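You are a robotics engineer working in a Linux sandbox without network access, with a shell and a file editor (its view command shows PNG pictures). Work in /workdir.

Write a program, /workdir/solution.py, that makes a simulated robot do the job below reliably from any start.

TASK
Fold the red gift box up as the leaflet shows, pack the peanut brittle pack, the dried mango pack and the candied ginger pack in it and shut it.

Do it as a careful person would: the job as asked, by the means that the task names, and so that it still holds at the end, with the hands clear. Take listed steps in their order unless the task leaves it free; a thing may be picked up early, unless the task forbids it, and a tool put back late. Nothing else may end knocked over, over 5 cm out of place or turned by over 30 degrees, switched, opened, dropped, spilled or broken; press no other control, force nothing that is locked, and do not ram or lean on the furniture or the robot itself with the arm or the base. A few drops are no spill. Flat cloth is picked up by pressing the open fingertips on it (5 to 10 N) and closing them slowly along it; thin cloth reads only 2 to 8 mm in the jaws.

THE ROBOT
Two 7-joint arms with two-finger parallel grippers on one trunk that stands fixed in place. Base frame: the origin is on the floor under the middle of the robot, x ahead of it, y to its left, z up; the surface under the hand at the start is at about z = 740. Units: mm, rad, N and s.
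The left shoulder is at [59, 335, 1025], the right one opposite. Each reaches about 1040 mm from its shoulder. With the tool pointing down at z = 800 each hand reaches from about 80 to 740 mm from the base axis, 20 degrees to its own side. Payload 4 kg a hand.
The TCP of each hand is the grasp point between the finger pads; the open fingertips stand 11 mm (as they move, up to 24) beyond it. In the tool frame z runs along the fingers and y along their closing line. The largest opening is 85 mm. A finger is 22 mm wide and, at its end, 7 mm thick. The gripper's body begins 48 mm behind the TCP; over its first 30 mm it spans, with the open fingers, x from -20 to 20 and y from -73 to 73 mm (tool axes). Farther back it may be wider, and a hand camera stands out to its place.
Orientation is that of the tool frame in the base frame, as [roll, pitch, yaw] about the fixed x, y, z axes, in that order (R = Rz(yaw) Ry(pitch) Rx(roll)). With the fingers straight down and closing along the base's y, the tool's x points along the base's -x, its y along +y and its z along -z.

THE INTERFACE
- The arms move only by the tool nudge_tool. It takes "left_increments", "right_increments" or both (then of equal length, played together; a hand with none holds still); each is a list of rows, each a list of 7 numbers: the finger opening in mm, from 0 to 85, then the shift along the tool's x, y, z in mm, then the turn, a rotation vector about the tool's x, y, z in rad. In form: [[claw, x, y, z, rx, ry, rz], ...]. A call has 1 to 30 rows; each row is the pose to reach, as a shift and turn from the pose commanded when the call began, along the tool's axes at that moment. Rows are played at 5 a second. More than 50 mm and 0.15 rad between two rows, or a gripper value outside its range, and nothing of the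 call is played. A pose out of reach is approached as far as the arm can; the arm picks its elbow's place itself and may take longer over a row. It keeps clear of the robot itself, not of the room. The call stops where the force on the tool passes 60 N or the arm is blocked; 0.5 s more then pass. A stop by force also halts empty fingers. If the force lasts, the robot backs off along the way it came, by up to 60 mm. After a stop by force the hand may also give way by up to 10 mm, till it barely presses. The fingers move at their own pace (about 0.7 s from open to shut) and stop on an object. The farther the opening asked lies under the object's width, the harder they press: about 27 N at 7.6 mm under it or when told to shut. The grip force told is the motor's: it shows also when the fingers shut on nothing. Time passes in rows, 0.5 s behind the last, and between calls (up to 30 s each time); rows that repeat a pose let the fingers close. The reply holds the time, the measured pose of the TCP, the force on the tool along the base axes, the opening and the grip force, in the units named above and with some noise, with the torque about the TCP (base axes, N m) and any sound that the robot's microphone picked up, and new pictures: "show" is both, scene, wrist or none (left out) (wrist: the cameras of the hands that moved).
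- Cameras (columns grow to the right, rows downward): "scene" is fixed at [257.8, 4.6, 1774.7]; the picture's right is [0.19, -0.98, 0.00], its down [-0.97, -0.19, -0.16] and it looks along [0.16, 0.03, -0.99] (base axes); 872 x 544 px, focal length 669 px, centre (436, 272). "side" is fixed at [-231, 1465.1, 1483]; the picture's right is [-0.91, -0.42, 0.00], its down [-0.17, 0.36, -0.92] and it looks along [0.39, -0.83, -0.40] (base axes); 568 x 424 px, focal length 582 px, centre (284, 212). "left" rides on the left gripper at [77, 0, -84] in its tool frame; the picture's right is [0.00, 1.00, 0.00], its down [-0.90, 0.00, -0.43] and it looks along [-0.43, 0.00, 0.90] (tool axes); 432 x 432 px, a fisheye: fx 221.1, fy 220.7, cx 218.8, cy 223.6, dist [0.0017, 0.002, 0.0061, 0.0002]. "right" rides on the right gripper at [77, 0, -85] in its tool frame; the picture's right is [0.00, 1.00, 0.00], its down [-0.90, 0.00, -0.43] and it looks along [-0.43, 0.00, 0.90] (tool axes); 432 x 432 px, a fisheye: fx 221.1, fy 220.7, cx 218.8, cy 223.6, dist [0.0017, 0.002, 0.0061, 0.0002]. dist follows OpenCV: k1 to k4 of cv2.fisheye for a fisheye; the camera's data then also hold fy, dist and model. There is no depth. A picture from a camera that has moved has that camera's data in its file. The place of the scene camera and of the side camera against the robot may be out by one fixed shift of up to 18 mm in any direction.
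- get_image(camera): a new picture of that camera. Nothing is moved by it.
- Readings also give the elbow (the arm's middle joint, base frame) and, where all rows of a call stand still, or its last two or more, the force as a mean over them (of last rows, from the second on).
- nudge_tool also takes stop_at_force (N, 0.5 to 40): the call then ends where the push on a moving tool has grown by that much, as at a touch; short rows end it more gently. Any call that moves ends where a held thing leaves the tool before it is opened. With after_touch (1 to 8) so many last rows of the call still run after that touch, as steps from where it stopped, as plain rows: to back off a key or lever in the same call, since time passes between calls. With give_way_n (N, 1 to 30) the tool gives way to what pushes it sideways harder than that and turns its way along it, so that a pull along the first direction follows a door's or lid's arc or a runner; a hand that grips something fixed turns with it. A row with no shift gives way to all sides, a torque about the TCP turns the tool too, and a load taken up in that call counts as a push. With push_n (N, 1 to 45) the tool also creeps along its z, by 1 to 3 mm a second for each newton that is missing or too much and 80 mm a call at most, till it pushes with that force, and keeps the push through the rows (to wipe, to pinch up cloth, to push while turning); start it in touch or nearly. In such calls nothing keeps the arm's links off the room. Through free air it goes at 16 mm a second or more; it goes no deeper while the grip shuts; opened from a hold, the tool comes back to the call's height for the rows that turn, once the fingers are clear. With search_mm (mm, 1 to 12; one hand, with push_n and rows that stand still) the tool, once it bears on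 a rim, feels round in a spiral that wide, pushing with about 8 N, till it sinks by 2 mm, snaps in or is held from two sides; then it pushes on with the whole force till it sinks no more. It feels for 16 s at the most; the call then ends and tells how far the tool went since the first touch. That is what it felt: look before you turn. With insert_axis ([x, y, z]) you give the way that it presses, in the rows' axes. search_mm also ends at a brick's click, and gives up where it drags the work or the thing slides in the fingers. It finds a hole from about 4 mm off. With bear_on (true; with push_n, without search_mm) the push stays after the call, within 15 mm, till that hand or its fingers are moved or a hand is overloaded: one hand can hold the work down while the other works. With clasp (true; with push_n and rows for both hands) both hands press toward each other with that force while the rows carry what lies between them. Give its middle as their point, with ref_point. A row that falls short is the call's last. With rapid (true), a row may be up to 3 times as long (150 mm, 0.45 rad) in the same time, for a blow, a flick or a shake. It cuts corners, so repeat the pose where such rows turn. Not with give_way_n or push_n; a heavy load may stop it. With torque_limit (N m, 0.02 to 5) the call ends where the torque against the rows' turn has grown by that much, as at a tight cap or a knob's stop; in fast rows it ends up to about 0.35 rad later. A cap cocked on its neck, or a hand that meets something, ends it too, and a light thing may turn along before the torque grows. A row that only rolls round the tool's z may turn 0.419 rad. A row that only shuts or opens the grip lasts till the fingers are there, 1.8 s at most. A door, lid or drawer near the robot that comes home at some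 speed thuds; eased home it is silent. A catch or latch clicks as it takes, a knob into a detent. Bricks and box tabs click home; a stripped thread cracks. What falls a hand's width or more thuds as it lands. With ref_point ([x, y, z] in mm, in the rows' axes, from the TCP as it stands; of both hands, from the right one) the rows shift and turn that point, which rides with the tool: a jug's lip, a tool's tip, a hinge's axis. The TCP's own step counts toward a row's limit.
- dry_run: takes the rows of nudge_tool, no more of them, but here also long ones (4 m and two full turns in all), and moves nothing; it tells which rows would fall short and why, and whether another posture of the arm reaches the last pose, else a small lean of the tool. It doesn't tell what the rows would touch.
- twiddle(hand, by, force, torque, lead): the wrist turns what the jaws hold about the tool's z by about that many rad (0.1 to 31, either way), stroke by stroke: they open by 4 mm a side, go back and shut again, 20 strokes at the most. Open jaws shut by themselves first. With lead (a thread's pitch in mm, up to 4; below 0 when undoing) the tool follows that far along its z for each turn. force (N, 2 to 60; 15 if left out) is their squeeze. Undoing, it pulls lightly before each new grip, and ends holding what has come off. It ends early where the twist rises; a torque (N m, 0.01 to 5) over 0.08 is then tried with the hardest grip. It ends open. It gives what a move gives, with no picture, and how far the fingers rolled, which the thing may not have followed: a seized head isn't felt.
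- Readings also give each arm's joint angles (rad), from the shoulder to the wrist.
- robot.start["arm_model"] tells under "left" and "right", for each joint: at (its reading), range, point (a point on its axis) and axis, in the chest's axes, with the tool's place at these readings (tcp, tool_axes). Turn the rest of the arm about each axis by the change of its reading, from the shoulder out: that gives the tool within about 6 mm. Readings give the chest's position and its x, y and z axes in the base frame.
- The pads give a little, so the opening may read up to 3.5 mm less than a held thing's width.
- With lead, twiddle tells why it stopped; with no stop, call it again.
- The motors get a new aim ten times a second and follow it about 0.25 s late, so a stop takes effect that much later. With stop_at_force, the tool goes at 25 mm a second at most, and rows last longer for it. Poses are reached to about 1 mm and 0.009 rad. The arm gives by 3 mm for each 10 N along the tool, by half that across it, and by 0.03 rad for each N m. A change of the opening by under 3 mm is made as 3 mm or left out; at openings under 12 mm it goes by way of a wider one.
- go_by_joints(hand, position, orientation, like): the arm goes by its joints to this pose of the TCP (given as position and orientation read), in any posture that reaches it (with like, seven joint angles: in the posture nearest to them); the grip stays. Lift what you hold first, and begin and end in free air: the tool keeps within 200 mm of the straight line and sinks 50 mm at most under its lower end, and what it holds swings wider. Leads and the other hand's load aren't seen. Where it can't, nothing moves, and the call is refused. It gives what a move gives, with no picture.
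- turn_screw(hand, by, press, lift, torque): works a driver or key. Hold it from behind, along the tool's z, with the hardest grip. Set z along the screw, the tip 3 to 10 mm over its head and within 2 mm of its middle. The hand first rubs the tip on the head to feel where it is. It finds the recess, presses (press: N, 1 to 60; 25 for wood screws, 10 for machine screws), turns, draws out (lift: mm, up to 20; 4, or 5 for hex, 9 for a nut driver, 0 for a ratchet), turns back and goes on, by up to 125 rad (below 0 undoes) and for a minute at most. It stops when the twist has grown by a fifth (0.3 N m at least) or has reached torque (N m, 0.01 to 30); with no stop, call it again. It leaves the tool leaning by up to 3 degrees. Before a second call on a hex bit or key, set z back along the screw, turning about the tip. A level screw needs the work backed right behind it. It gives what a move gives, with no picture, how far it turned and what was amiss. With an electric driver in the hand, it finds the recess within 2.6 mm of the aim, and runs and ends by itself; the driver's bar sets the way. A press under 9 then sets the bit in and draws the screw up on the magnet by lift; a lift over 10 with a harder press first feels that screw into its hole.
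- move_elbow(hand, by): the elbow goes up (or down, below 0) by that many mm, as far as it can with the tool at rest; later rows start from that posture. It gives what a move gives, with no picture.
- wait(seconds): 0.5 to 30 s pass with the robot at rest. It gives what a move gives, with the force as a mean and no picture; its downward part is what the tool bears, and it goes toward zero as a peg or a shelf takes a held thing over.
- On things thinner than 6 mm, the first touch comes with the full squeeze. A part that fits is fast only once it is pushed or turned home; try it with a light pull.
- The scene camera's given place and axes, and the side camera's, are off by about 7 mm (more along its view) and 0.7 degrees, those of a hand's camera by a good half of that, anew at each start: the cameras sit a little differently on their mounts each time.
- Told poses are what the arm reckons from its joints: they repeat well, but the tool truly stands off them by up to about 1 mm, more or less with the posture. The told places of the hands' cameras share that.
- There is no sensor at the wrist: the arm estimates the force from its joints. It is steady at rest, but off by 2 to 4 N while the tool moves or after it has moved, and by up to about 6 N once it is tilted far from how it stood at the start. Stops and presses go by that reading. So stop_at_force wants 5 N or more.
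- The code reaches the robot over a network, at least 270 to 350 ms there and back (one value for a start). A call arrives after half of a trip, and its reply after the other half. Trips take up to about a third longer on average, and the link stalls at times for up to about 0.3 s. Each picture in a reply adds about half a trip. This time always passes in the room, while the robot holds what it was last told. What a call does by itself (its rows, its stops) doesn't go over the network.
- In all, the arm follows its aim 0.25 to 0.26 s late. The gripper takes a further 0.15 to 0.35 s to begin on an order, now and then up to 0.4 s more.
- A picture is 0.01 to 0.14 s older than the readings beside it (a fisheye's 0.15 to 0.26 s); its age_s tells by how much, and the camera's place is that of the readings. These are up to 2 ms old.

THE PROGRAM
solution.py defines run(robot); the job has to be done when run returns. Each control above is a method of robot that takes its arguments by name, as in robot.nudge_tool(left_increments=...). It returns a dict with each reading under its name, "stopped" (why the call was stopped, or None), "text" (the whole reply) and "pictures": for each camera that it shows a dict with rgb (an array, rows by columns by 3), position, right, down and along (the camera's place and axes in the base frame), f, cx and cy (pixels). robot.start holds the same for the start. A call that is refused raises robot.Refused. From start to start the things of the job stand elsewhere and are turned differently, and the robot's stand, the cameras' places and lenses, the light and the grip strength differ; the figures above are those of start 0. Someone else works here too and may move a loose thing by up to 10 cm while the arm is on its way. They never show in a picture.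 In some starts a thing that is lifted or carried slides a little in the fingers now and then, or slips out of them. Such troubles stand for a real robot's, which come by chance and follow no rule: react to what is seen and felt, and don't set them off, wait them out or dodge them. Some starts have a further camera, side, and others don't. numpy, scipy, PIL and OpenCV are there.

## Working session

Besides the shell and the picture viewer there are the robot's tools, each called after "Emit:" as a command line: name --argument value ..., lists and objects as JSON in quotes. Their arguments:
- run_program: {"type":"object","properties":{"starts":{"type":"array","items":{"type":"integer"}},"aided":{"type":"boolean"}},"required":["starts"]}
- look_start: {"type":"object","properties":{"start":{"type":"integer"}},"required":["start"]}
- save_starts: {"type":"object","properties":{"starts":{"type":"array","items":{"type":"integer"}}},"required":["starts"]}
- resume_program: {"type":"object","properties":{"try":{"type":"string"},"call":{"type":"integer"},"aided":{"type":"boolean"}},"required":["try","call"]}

Start 0 reads:
clock: 0.0
left_position: [484.0, 246.5, 1022.4]
left_orientation: [-3.14, 0.0, 3.14]
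left_contact_force: [0.0, 0.0, 0.0]
left_wrist_torque: [0.0, 0.0, 0.0]
left_opening: 85.1
left_grasp_force: 0.1
left_joint angles: [-0.175, 0.367, -0.518, 1.539, 0.185, 1.285, 2.775]
left_elbow: [204.1, 362.1, 1419.0]
right_position: [525.0, -139.7, 1018.1]
right_orientation: [3.142, 0.001, 3.14]
right_contact_force: [0.0, 0.0, 0.0]
right_wrist_torque: [0.0, 0.0, 0.0]
right_opening: 85.1
right_grasp_force: 0.1
right_joint angles: [0.03, 0.56, -0.628, 1.295, 0.323, 1.386, 2.499]
right_elbow: [281.0, -330.0, 1383.0]
chest position: [-0.1, -0.1, 1024.8]
chest axes: [[1.0, 0.0, 0.0], [0.0, 1.0, 0.0], [0.0, 0.0, 1.0]]
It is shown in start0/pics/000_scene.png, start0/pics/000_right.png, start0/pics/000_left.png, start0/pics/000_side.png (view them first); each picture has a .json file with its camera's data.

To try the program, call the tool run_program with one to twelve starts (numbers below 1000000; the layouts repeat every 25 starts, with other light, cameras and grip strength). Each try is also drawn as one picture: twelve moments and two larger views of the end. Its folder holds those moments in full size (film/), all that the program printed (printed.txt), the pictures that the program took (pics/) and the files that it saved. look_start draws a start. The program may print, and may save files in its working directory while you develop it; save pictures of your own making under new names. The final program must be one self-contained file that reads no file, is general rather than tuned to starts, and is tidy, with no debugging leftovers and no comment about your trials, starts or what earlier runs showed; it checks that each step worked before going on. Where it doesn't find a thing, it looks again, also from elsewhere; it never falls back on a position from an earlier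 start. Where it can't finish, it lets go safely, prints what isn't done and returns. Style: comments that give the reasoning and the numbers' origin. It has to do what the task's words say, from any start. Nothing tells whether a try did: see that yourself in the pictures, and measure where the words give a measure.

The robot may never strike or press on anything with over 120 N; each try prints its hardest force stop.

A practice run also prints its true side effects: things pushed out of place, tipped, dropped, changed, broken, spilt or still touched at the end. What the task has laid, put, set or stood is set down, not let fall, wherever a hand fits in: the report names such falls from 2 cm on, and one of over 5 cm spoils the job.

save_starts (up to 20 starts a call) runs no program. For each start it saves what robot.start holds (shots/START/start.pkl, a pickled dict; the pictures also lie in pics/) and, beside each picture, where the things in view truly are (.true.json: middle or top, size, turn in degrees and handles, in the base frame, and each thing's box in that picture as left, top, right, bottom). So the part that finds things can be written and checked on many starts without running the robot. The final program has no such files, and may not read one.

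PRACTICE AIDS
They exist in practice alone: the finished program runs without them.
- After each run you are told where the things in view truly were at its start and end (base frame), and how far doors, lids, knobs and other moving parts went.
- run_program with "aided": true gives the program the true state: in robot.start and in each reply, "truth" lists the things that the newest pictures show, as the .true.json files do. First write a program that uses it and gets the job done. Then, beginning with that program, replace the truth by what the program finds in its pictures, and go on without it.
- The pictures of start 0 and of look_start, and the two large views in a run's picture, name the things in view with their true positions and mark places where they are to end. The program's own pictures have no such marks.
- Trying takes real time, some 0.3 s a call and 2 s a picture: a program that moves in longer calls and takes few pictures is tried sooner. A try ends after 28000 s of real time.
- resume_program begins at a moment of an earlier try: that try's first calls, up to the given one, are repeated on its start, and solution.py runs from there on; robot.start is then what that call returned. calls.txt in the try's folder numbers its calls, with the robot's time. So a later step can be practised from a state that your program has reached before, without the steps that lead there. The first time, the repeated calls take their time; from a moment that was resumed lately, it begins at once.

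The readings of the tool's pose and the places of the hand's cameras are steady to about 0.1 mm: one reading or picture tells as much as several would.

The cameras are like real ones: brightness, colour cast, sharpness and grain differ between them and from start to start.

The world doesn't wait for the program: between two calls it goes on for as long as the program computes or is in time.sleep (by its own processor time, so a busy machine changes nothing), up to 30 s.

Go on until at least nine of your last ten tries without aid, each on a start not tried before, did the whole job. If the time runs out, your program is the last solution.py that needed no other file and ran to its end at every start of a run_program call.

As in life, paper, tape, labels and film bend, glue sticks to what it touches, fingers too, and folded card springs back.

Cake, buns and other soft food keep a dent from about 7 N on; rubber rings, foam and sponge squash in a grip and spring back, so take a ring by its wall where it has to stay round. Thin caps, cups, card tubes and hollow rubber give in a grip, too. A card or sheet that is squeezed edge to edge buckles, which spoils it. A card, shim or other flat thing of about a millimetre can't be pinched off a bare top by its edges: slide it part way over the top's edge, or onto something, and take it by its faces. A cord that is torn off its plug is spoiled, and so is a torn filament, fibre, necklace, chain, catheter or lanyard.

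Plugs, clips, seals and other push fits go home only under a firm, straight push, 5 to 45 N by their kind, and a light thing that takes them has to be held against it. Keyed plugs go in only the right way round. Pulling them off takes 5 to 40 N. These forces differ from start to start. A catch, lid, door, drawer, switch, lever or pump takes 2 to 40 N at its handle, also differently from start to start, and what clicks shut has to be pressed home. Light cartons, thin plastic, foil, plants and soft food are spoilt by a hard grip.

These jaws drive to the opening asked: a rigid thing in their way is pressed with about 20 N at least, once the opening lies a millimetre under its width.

```bash
cd /workdir; ls -laR . | head -50; cat start0/pics/*.json; nproc; free -g
```

```text
.:
total 16
drwxr-xr-x  4 agent agent 4096 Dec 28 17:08 .
drwxr-xr-x 22 root  root  4096 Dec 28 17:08 ..
drwxr-xr-x  2 agent agent 4096 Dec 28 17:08 pics
drwxr-xr-x  3 agent agent 4096 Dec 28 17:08 start0

./pics:
total 8
drwxr-xr-x 2 agent agent 4096 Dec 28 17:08 .
drwxr-xr-x 4 agent agent 4096 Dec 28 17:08 ..

./start0:
total 12
drwxr-xr-x 3 agent agent 4096 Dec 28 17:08 .
drwxr-xr-x 4 agent agent 4096 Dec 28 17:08 ..
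drwxr-xr-x 2 agent agent 4096 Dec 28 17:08 pics

./start0/pics:
total 1788
drwxr-xr-x 2 agent agent   4096 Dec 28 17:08 .
drwxr-xr-x 3 agent agent   4096 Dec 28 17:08 ..
-rw-r--r-- 1 agent agent    268 Jan  1  1970 000_left.json
-rw-r--r-- 1 agent agent 288072 Jan  1  1970 000_left.png
-rw-r--r-- 1 agent agent    268 Jan  1  1970 000_right.json
-rw-r--r-- 1 agent agent 302172 Jan  1  1970 000_right.png
-rw-r--r-- 1 agent agent    193 Jan  1  1970 000_scene.json
-rw-r--r-- 1 agent agent 792202 Jan  1  1970 000_scene.png
-rw-r--r-- 1 agent agent    198 Jan  1  1970 000_side.json
-rw-r--r-- 1 agent agent 416707 Jan  1  1970 000_side.png
{"position": [407.4, 247.6, 1106.3], "right": [0.0007, 1.0, -0.0022], "down": [0.9027, 0.0003, 0.4304], "along": [0.4304, -0.0023, -0.9027], "f": 221.1, "cx": 218.8, "cy": 223.6, "fy": 220.7, "dist": [0.0017, 0.002, 0.0061, 0.0002], "model": "fisheye", "age_s": 0.174}{"position": [447.8, -139.7, 1102.6], "right": [0.0003, 1.0, 0.0002], "down": [0.9022, -0.0004, 0.4313], "along": [0.4312, 0.0001, -0.9022], "f": 221.1, "cx": 218.8, "cy": 223.6, "fy": 220.7, "dist": [0.0017, 0.002, 0.0061, 0.0002], "model": "fisheye", "age_s": 0.202}{"position": [257.8, 4.6, 1774.7], "right": [0.1942, -0.981, 0.0], "down": [-0.9685, -0.1918, -0.1591], "along": [0.1561, 0.0309, -0.9873], "f": 669.4, "cx": 436.0, "cy": 272.0, "age_s": 0.112}{"position": [-231.0, 1465.1, 1483.0], "right": [-0.9076, -0.4199, 0.0], "down": [-0.167, 0.3611, -0.9175], "along": [0.3852, -0.8327, -0.3978], "f": 582.5, "cx": 284.0, "cy": 212.0, "age_s": 0.088}2
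               total        used        free      shared  buff/cache   available
Mem:               3           0           3           0           0           3
Swap:              0           0           0
```

View /workdir/start0/pics/000_scene.png

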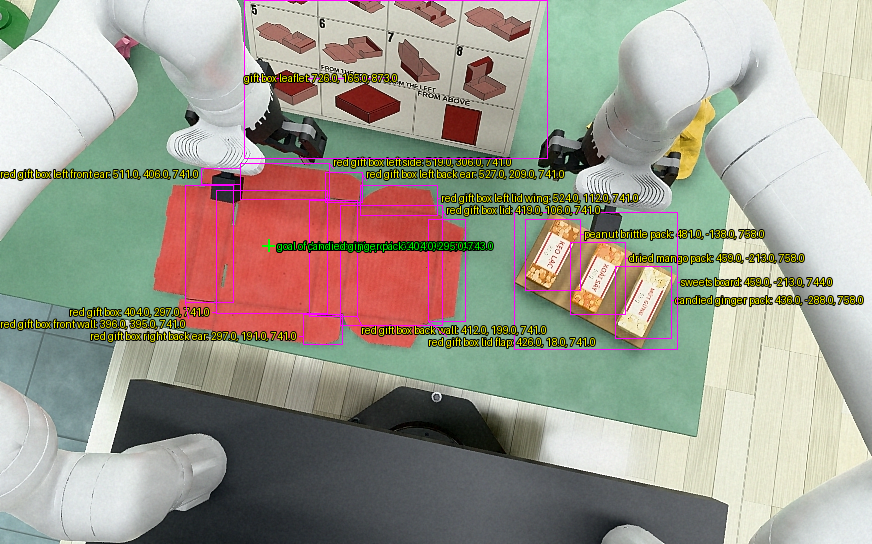

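View /workdir/start0/pics/000_right.png

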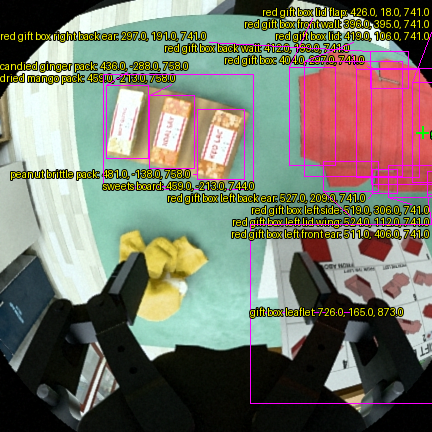

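View /workdir/start0/pics/000_left.png

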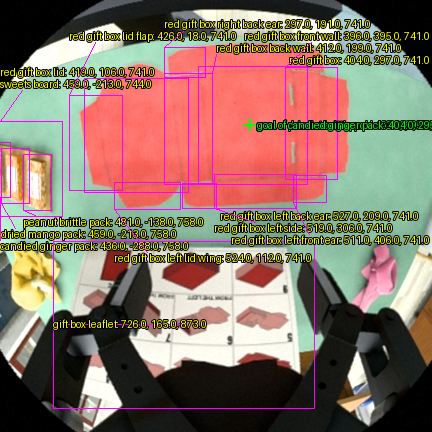

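View /workdir/start0/pics/000_side.png

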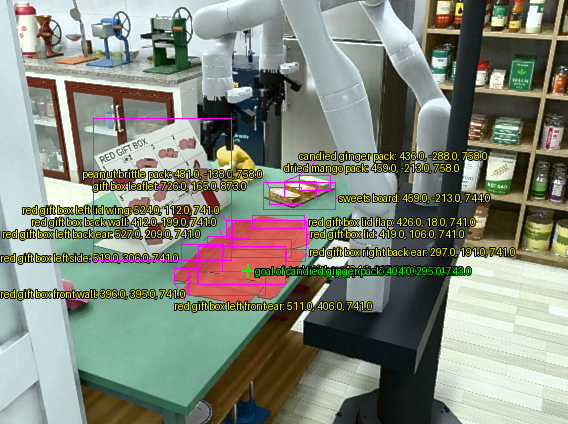

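Emit:
save_starts --starts '[0,1,2,3,4,5,6,7,8,9,10,11,12,13,14,15,16,17,18,19]'

```text
shots/0: start.pkl, pics/000_scene.true.json, pics/000_right.true.json, pics/000_left.true.json, pics/000_side.true.json
shots/1: start.pkl, pics/000_scene.true.json, pics/000_right.true.json, pics/000_left.true.json, pics/000_side.true.json
shots/2: start.pkl, pics/000_scene.true.json, pics/000_right.true.json, pics/000_left.true.json, pics/000_side.true.json
shots/3: start.pkl, pics/000_scene.true.json, pics/000_right.true.json, pics/000_left.true.json, pics/000_side.true.json
shots/4: start.pkl, pics/000_scene.true.json, pics/000_right.true.json, pics/000_left.true.json, pics/000_side.true.json
shots/5: start.pkl, pics/000_scene.true.json, pics/000_right.true.json, pics/000_left.true.json, pics/000_side.true.json
shots/6: start.pkl, pics/000_scene.true.json, pics/000_right.true.json, pics/000_left.true.json, pics/000_side.true.json
shots/7: start.pkl, pics/000_scene.true.json, pics/000_right.true.json, pics/000_left.true.json, pics/000_side.true.json
shots/8: start.pkl, pics/000_scene.true.json, pics/000_right.true.json, pics/000_left.true.json, pics/000_side.true.json
shots/9: start.pkl, pics/000_scene.true.json, pics/000_right.true.json, pics/000_left.true.json, pics/000_side.true.json
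shots/10: start.pkl, pics/000_scene.true.json, pics/000_right.true.json, pics/000_left.true.json, pics/000_side.true.json
shots/11: start.pkl, pics/000_scene.true.json, pics/000_right.true.json, pics/000_left.true.json, pics/000_side.true.json
shots/12: start.pkl, pics/000_scene.true.json, pics/000_right.true.json, pics/000_left.true.json, pics/000_side.true.json
shots/13: start.pkl, pics/000_scene.true.json, pics/000_right.true.json, pics/000_left.true.json, pics/000_side.true.json
shots/14: start.pkl, pics/000_scene.true.json, pics/000_right.true.json, pics/000_left.true.json, pics/000_side.true.json
shots/15: start.pkl, pics/000_scene.true.json, pics/000_right.true.json, pics/000_left.true.json, pics/000_side.true.json
shots/16: start.pkl, pics/000_scene.true.json, pics/000_right.true.json, pics/000_left.true.json, pics/000_side.true.json
shots/17: start.pkl, pics/000_scene.true.json, pics/000_right.true.json, pics/000_left.true.json, pics/000_side.true.json
shots/18: start.pkl, pics/000_scene.true.json, pics/000_right.true.json, pics/000_left.true.json, pics/000_side.true.json
shots/19: start.pkl, pics/000_scene.true.json, pics/000_right.true.json, pics/000_left.true.json, pics/000_side.true.json
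```

```bash
cd /workdir; ls -la shots/0 shots/0/pics; cat shots/0/pics/000_scene.true.json; echo; python3 -c "
import pickle
d=pickle.load(open('shots/0/start.pkl','rb'))
for k,v in d.items():
    if k=='pictures':
        for c,p in v.items(): print(c,{a:(b if a!='rgb' else b.shape) for a,b in p.items()})
    else: print(k,':',v)
"
```

```text
shots/0:
total 3208
drwxr-xr-x  3 agent agent    4096 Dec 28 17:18 .
drwxr-xr-x 22 agent agent    4096 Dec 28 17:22 ..
drwxr-xr-x  2 agent agent    4096 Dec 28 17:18 pics
-rw-r--r--  1 agent agent 3270595 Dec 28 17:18 start.pkl

shots/0/pics:
total 1776
drwxr-xr-x 2 agent agent   4096 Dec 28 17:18 .
drwxr-xr-x 3 agent agent   4096 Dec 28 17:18 ..
-rw-r--r-- 1 agent agent    268 Jan  1  1970 000_left.json
-rw-r--r-- 1 agent agent 273950 Jan  1  1970 000_left.png
-rw-r--r-- 1 agent agent   3286 Jan  1  1970 000_left.true.json
-rw-r--r-- 1 agent agent    268 Jan  1  1970 000_right.json
-rw-r--r-- 1 agent agent 291365 Jan  1  1970 000_right.png
-rw-r--r-- 1 agent agent   3293 Jan  1  1970 000_right.true.json
-rw-r--r-- 1 agent agent    193 Jan  1  1970 000_scene.json
-rw-r--r-- 1 agent agent 802501 Jan  1  1970 000_scene.png
-rw-r--r-- 1 agent agent   3301 Jan  1  1970 000_scene.true.json
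-rw-r--r-- 1 agent agent    198 Jan  1  1970 000_side.json
-rw-r--r-- 1 agent agent 404620 Jan  1  1970 000_side.png
-rw-r--r-- 1 agent agent   3302 Jan  1  1970 000_side.true.json
{"time_s": 0.0, "things": [{"name": "red gift box", "centre": [404.0, 297.0, 741.0], "size": [183.0, 148.0, 3.0], "yaw": -175.0, "tilt": 0, "foot_top_z": [740.0, 743.0], "box": [216, 190, 327, 313]}, {"name": "peanut brittle pack", "centre": [481.0, -138.0, 758.0], "size": [105.0, 42.0, 20.0], "yaw": 163.0, "tilt": 0, "foot_top_z": [748.0, 768.0], "box": [525, 219, 580, 290]}, {"name": "red gift box inside", "top": [404.0, 295.0, 743.0], "size": [156.0, 111.0], "yaw": -175.0}, {"name": "dried mango pack", "centre": [459.0, -213.0, 758.0], "size": [105.0, 42.0, 20.0], "yaw": 163.0, "tilt": 0, "foot_top_z": [748.0, 768.0], "box": [570, 242, 625, 314]}, {"name": "candied ginger pack", "centre": [436.0, -288.0, 758.0], "size": [105.0, 42.0, 20.0], "yaw": 163.0, "tilt": 0, "foot_top_z": [748.0, 768.0], "box": [615, 266, 671, 338]}, {"name": "red gift box left back ear", "centre": [527.0, 209.0, 741.0], "handles": [[519.0, 188.0, 741.0]], "moves": "turns", "axis": [-1.0, -0.08, 0.0], "pivot": [525.0, 236.0, 741.0], "now": 0.0, "shut_open": [90.0, 0.0], "box": [325, 172, 362, 202]}, {"name": "red gift box left side", "centre": [519.0, 306.0, 741.0], "moves": "turns", "axis": [0.08, -1.0, 0.0], "pivot": [495.0, 304.0, 741.0], "now": 0.0, "shut_open": [90.0, 0.0], "box": [240, 163, 329, 199]}, {"name": "sweets board", "centre": [459.0, -213.0, 744.0], "size": [130.0, 220.0, 8.0], "yaw": 163.0, "tilt": 0, "foot_top_z": [740.0, 748.0], "box": [514, 212, 677, 349]}, {"name": "red gift box back wall", "centre": [412.0, 199.0, 741.0], "moves": "turns", "axis": [-1.0, -0.08, 0.0], "pivot": [410.0, 223.0, 741.0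], "now": -0.0, "shut_open": [90.0, 0.0], "box": [309, 200, 357, 316]}, {"name": "red gift box left lid wing", "centre": [524.0, 112.0, 741.0], "handles": [[539.0, 102.0, 741.0]], "moves": "turns", "axis": [0.08, -1.0, 0.0], "pivot": [506.0, 113.0, 741.0], "now": 0.0, "shut_open": [90.0, 0.0], "box": [360, 185, 437, 215]}, {"name": "gift box leaflet", "centre": [726.0, 165.0, 873.0], "size": [420.0, 193.0, 265.0], "yaw": -91.0, "tilt": 0, "foot_top_z": [740.0, 1005.0], "box": [244, 0, 547, 158]}, {"name": "red gift box lid", "centre": [419.0, 106.0, 741.0], "moves": "turns", "axis": [-1.0, -0.08, 0.0], "pivot": [414.0, 175.0, 741.0], "now": -0.0, "shut_open": [90.0, 0.0], "box": [340, 205, 442, 325]}, {"name": "red gift box left front ear", "centre": [511.0, 406.0, 741.0], "handles": [[500.0, 428.0, 741.0]], "moves": "turns", "axis": [1.0, 0.08, 0.0], "pivot": [514.0, 377.0, 741.0], "now": -0.0, "shut_open": [90.0, 0.0], "box": [201, 168, 240, 184]}, {"name": "red gift box front wall", "centre": [396.0, 395.0, 741.0], "moves": "turns", "axis": [1.0, 0.08, 0.0], "pivot": [398.0, 371.0, 741.0], "now": -0.0, "shut_open": [90.0, 0.0], "box": [185, 185, 233, 302]}, {"name": "red gift box lid flap", "centre": [426.0, 18.0, 741.0], "handles": [[427.0, 6.0, 741.0]], "moves": "turns", "axis": [-1.0, -0.08, 0.0], "pivot": [424.0, 38.0, 741.0], "now": 0.0, "shut_open": [90.0, 0.0], "box": [428, 219, 465, 321]}, {"name": "red gift box right back ear", "centre": [297.0, 191.0, 741.0], "handles": [[302.0, 171.0, 741.0]], "moves": "turns", "axis": [-1.0, -0.08, 0.0], "pivot": [294.0, 217.0, 741.0], "now": 0.0, "shut_open": [90.0, 0.0], "box": [303, 314, 342, 344]}]}
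stopped : None
text : clock: 0.0
left_position: [484.0, 246.5, 1022.4]
left_orientation: [-3.14, 0.0, 3.14]
left_contact_force: [0.0, 0.0, 0.0]
left_wrist_torque: [0.0, 0.0, 0.0]
left_opening: 85.1
left_grasp_force: 0.1
left_joint angles: [-0.175, 0.367, -0.518, 1.539, 0.185, 1.285, 2.775]
left_elbow: [204.1, 362.1, 1419.0]
right_position: [525.0, -139.7, 1018.1]
right_orientation: [3.142, 0.001, 3.14]
right_contact_force: [0.0, 0.0, 0.0]
right_wrist_torque: [0.0, 0.0, 0.0]
right_opening: 85.1
right_grasp_force: 0.1
right_joint angles: [0.03, 0.56, -0.628, 1.295, 0.323, 1.386, 2.499]
right_elbow: [281.0, -330.0, 1383.0]
chest position: [-0.1, -0.1, 1024.8]
chest axes: [[1.0, 0.0, 0.0], [0.0, 1.0, 0.0], [0.0, 0.0, 1.0]]
clock : 0.0
left_position : [484.0, 246.5, 1022.4]
left_orientation : [-3.14, 0.0, 3.14]
left_contact_force : [0.0, 0.0, 0.0]
left_wrist_torque : [0.0, 0.0, 0.0]
left_opening : 85.1
left_grasp_force : 0.1
left_joint angles : [-0.175, 0.367, -0.518, 1.539, 0.185, 1.285, 2.775]
left_elbow : [204.1, 362.1, 1419.0]
right_position : [525.0, -139.7, 1018.1]
right_orientation : [3.142, 0.001, 3.14]
right_contact_force : [0.0, 0.0, 0.0]
right_wrist_torque : [0.0, 0.0, 0.0]
right_opening : 85.1
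right_grasp_force : 0.1
right_joint angles : [0.03, 0.56, -0.628, 1.295, 0.323, 1.386, 2.499]
right_elbow : [281.0, -330.0, 1383.0]
chest position : [-0.1, -0.1, 1024.8]
chest axes : [[1.0, 0.0, 0.0], [0.0, 1.0, 0.0], [0.0, 0.0, 1.0]]
scene {'position': array([ 257.8,    4.6, 1774.7]), 'right': array([ 0.1942, -0.981 ,  0.    ]), 'down': array([-0.9685, -0.1918, -0.1591]), 'along': array([ 0.1561,  0.0309, -0.9873]), 'f': 669.4, 'cx': 436.0, 'cy': 272.0, 'age_s': 0.112, 'rgb': (544, 872, 3)}
right {'position': array([ 447.8, -139.7, 1102.6]), 'right': array([3.e-04, 1.e+00, 2.e-04]), 'down': array([ 9.022e-01, -4.000e-04,  4.313e-01]), 'along': array([ 4.312e-01,  1.000e-04, -9.022e-01]), 'f': 221.1, 'cx': 218.8, 'cy': 223.6, 'fy': 220.7, 'dist': array([0.0017, 0.002 , 0.0061, 0.0002]), 'model': 'fisheye', 'age_s': 0.202, 'rgb': (432, 432, 3)}
left {'position': array([ 407.4,  247.6, 1106.3]), 'right': array([ 7.0e-04,  1.0e+00, -2.2e-03]), 'down': array([9.027e-01, 3.000e-04, 4.304e-01]), 'along': array([ 0.4304, -0.0023, -0.9027]), 'f': 221.1, 'cx': 218.8, 'cy': 223.6, 'fy': 220.7, 'dist': array([0.0017, 0.002 , 0.0061, 0.0002]), 'model': 'fisheye', 'age_s': 0.174, 'rgb': (432, 432, 3)}
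side {'position': array([-231. , 1465.1, 1483. ]), 'right': array([-0.9076, -0.4199,  0.    ]), 'down': array([-0.167 ,  0.3611, -0.9175]), 'along': array([ 0.3852, -0.8327, -0.3978]), 'f': 582.5, 'cx': 284.0, 'cy': 212.0, 'age_s': 0.088, 'rgb': (424, 568, 3)}
arm_model : {'left': {'at': [-0.17453, 0.36617, -0.51854, 1.53868, 0.18431, 1.28526, 2.7756], 'range': [[-3.05433, 3.05433], [-2.19911, 2.19911], [-3.05433, 3.05433], [0.03491, 2.53073], [-3.05433, 3.05433], [-2.04204, 2.04204], [-3.05433, 3.05433]], 'point': [[60.0, 330.0, -128.4], [59.1, 335.3, 0.0], [132.1, 354.7, 196.4], [204.4, 361.8, 394.0], [389.1, 283.9, 336.6], [483.9, 247.2, 306.9], [483.9, 246.7, 139.4]], 'axis': [[0.0, 0.0, -1.0], [-0.1737, 0.9848, 0.0], [0.3526, 0.0622, 0.9337], [0.3048, 0.9357, -0.1774], [0.8956, -0.345, -0.2808], [0.359, 0.9333, -0.0016], [0.0003, -0.0018, -1.0]], 'slides': [False, False, False, False, False, False, False], 'tcp': [483.9, 246.5, -2.6], 'tool_axes': [[-1.0, 0.0013, -0.0003], [0.0013, 1.0, -0.0018], [0.0003, -0.0018, -1.0]]}, 'right': {'at': [0.02897, 0.5606, -0.62745, 1.29416, 0.32341, 1.38579, 2.49966], 'range': [[-3.05433, 3.05433], [-2.19911, 2.19911], [-3.05433, 3.05433], [0.03491, 2.53073], [-3.05433, 3.05433], [-2.04204, 2.04204], [-3.05433, 3.05433]], 'point': [[60.0, -330.0, -128.4], [60.2, -335.4, 0.0], [172.2, -338.5, 178.2], [280.6, -330.2, 358.3], [441.6, -202.6, 322.2], [525.0, -140.2, 302.9], [525.0, -140.0, 135.4]], 'axis': [[0.0, 0.0, 1.0], [-0.0289, 0.9996, 0.0], [-0.5315, -0.0154, -0.8469], [-0.5205, 0.7948, 0.3122], [-0.788, -0.5879, 0.1828], [-0.598, 0.8015, -0.0003], [-0.0011, -0.0004, 1.0]], 'slides': [False, False, False, False, False, False, False], 'tcp': [525.2, -139.9, -6.6], 'tool_axes': [[-1.0, 0.001, -0.0011], [0.001, 1.0, 0.0004], [0.0011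, 0.0004, -1.0]]}}
```

Emit:
save_starts --starts '[20,21,22,23,24,25,26,27,28,29]'

```text
shots/20: start.pkl, pics/000_scene.true.json, pics/000_right.true.json, pics/000_left.true.json, pics/000_side.true.json
shots/21: start.pkl, pics/000_scene.true.json, pics/000_right.true.json, pics/000_left.true.json, pics/000_side.true.json
shots/22: start.pkl, pics/000_scene.true.json, pics/000_right.true.json, pics/000_left.true.json, pics/000_side.true.json
shots/23: start.pkl, pics/000_scene.true.json, pics/000_right.true.json, pics/000_left.true.json, pics/000_side.true.json
shots/24: start.pkl, pics/000_scene.true.json, pics/000_right.true.json, pics/000_left.true.json, pics/000_side.true.json
shots/25: start.pkl, pics/000_scene.true.json, pics/000_right.true.json, pics/000_left.true.json, pics/000_side.true.json
shots/26: start.pkl, pics/000_scene.true.json, pics/000_right.true.json, pics/000_left.true.json, pics/000_side.true.json
shots/27: start.pkl, pics/000_scene.true.json, pics/000_right.true.json, pics/000_left.true.json, pics/000_side.true.json
shots/28: start.pkl, pics/000_scene.true.json, pics/000_right.true.json, pics/000_left.true.json, pics/000_side.true.json
shots/29: start.pkl, pics/000_scene.true.json, pics/000_right.true.json, pics/000_left.true.json, pics/000_side.true.json
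```

```bash
cd /workdir; mkdir -p scratch; cat > scratch/mont.py <<'EOF'
import sys, cv2, numpy as np
def mont(files, out, cols=3, scale=1.0, labels=None):
    ims=[cv2.imread(f) for f in files]
    h=max(i.shape[0] for i in ims); w=max(i.shape[1] for i in ims)
    rows=(len(ims)+cols-1)//cols
    M=np.zeros((rows*h,cols*w,3),np.uint8)
    for k,i in enumerate(ims):
        r,c=divmod(k,cols); M[r*h:r*h+i.shape[0],c*w:c*w+i.shape[1]]=i
        cv2.putText(M,(labels[k] if labels else files[k][-28:]),(c*w+5,r*h+20),0,0.6,(0,255,255),2)
    if scale!=1: M=cv2.resize(M,None,fx=scale,fy=scale,interpolation=cv2.INTER_AREA if scale<1 else cv2.INTER_CUBIC)
    cv2.imwrite(out,M)
if __name__=='__main__':
    mont(sys.argv[4:],sys.argv[1],int(sys.argv[2]),float(sys.argv[3]))
EOF
python3 scratch/mont.py scratch/m.png 3 0.7 $(for i in 0 1 2 3 4 5 6 7 8 9 10 11; do echo shots/$i/pics/000_scene.png; done)
python3 - <<'EOF'
import json,glob,pickle
for s in range(30):
    T={}
    for f in glob.glob(f'shots/{s}/pics/*.true.json'):
        for t in json.load(open(f))['things']: T[t['name']]=t
    d=pickle.load(open(f'shots/{s}/start.pkl','rb'))
    b=T['red gift box']; p=T['peanut brittle pack']; l=T.get('gift box leaflet',{}); sb=T['sweets board']
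    print(s,b['centre'],b['size'],b['yaw'],'lid',T['red gift box lid']['centre'][:2],'| board',sb['centre'][:2],sb['yaw'],p['size'],'| leaf',l.get('centre'),l.get('yaw'),len(d['pictures']), len(T))
names=set()
for f in glob.glob('shots/*/pics/*.true.json'):
    for t in json.load(open(f))['things']: names.add(t['name'])
print(names)
EOF
```

```text
0 [404.0, 297.0, 741.0] [183.0, 148.0, 3.0] -175.0 lid [419.0, 106.0] | board [459.0, -213.0] 163.0 [105.0, 42.0, 20.0] | leaf [726.0, 165.0, 873.0] -91.0 4 16Traceback (most recent call last):
  File "<stdin>", line 7, in <module>
KeyError: 'sweets board'
```

View /workdir/scratch/m.png

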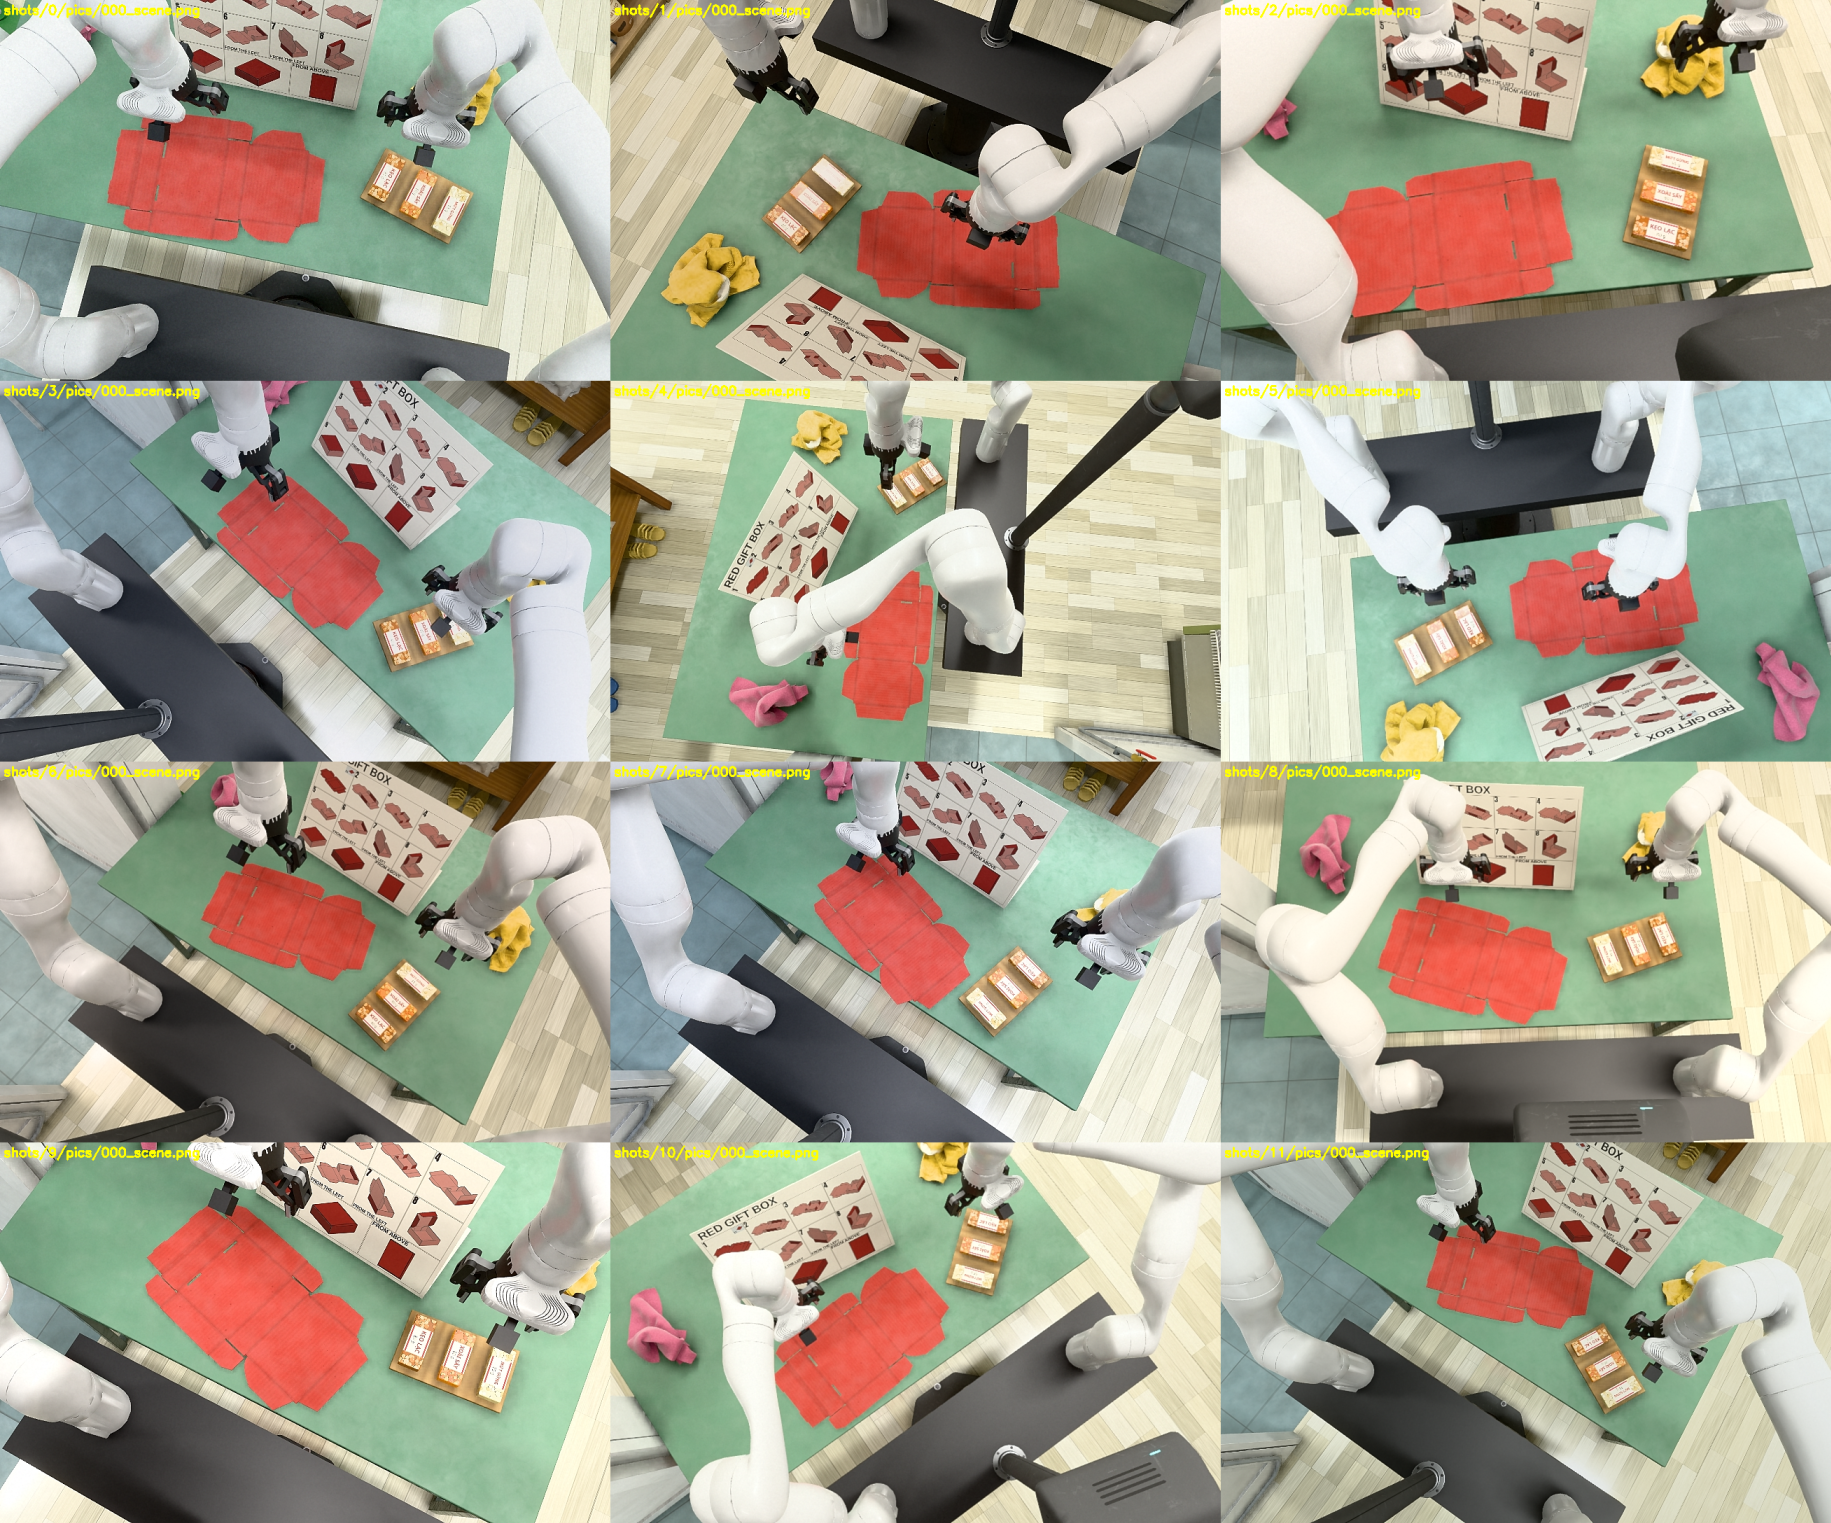

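```bash
cd /workdir; python3 - <<'EOF'
import json,glob,pickle
for s in range(30):
    T={}
    for f in glob.glob(f'shots/{s}/pics/*.true.json'):
        for t in json.load(open(f))['things']: T[t['name']]=t
    d=pickle.load(open(f'shots/{s}/start.pkl','rb'))
    b=T['red gift box']; p=T['peanut brittle pack']; l=T.get('gift box leaflet',{}); sb=T.get('sweets board',T['dried mango pack'])
    print(s,b['centre'],b['size'],b['yaw'],'lid',T['red gift box lid']['centre'][:2],'| board',sb['centre'][:2],sb['yaw'],p['size'],'| leaf',l.get('centre'),l.get('yaw'),len(d['pictures']), len(T), d['chest position'], d['left_position'],d['right_position'])
names=set()
for f in glob.glob('shots/*/pics/*.true.json'):
    for t in json.load(open(f))['things']: names.add(t['name'])
print(names)
EOF
python3 scratch/mont.py scratch/m.png 3 0.7 $(for i in 12 13 14 15 16 17 18 19 20 21 22 23; do echo shots/$i/pics/000_scene.png; done)
```

```text
0 [404.0, 297.0, 741.0] [183.0, 148.0, 3.0] -175.0 lid [419.0, 106.0] | board [459.0, -213.0] 163.0 [105.0, 42.0, 20.0] | leaf [726.0, 165.0, 873.0] -91.0 4 16 [-0.1, -0.1, 1024.8] [484.0, 246.5, 1022.4] [525.0, -139.7, 1018.1]
1 [509.0, 187.0, 741.0] [183.0, 148.0, 3.0] -159.0 lid [578.0, 8.0] | board [579.0, -239.0] 74.0 [105.0, 42.0, 20.0] | leaf None None 4 16 [-0.0, -0.2, 1024.7] [526.2, 136.1, 996.3] [471.5, -271.0, 1063.5]Traceback (most recent call last):
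  File "<stdin>", line 8, in <module>
KeyError: 'red gift box lid'
```

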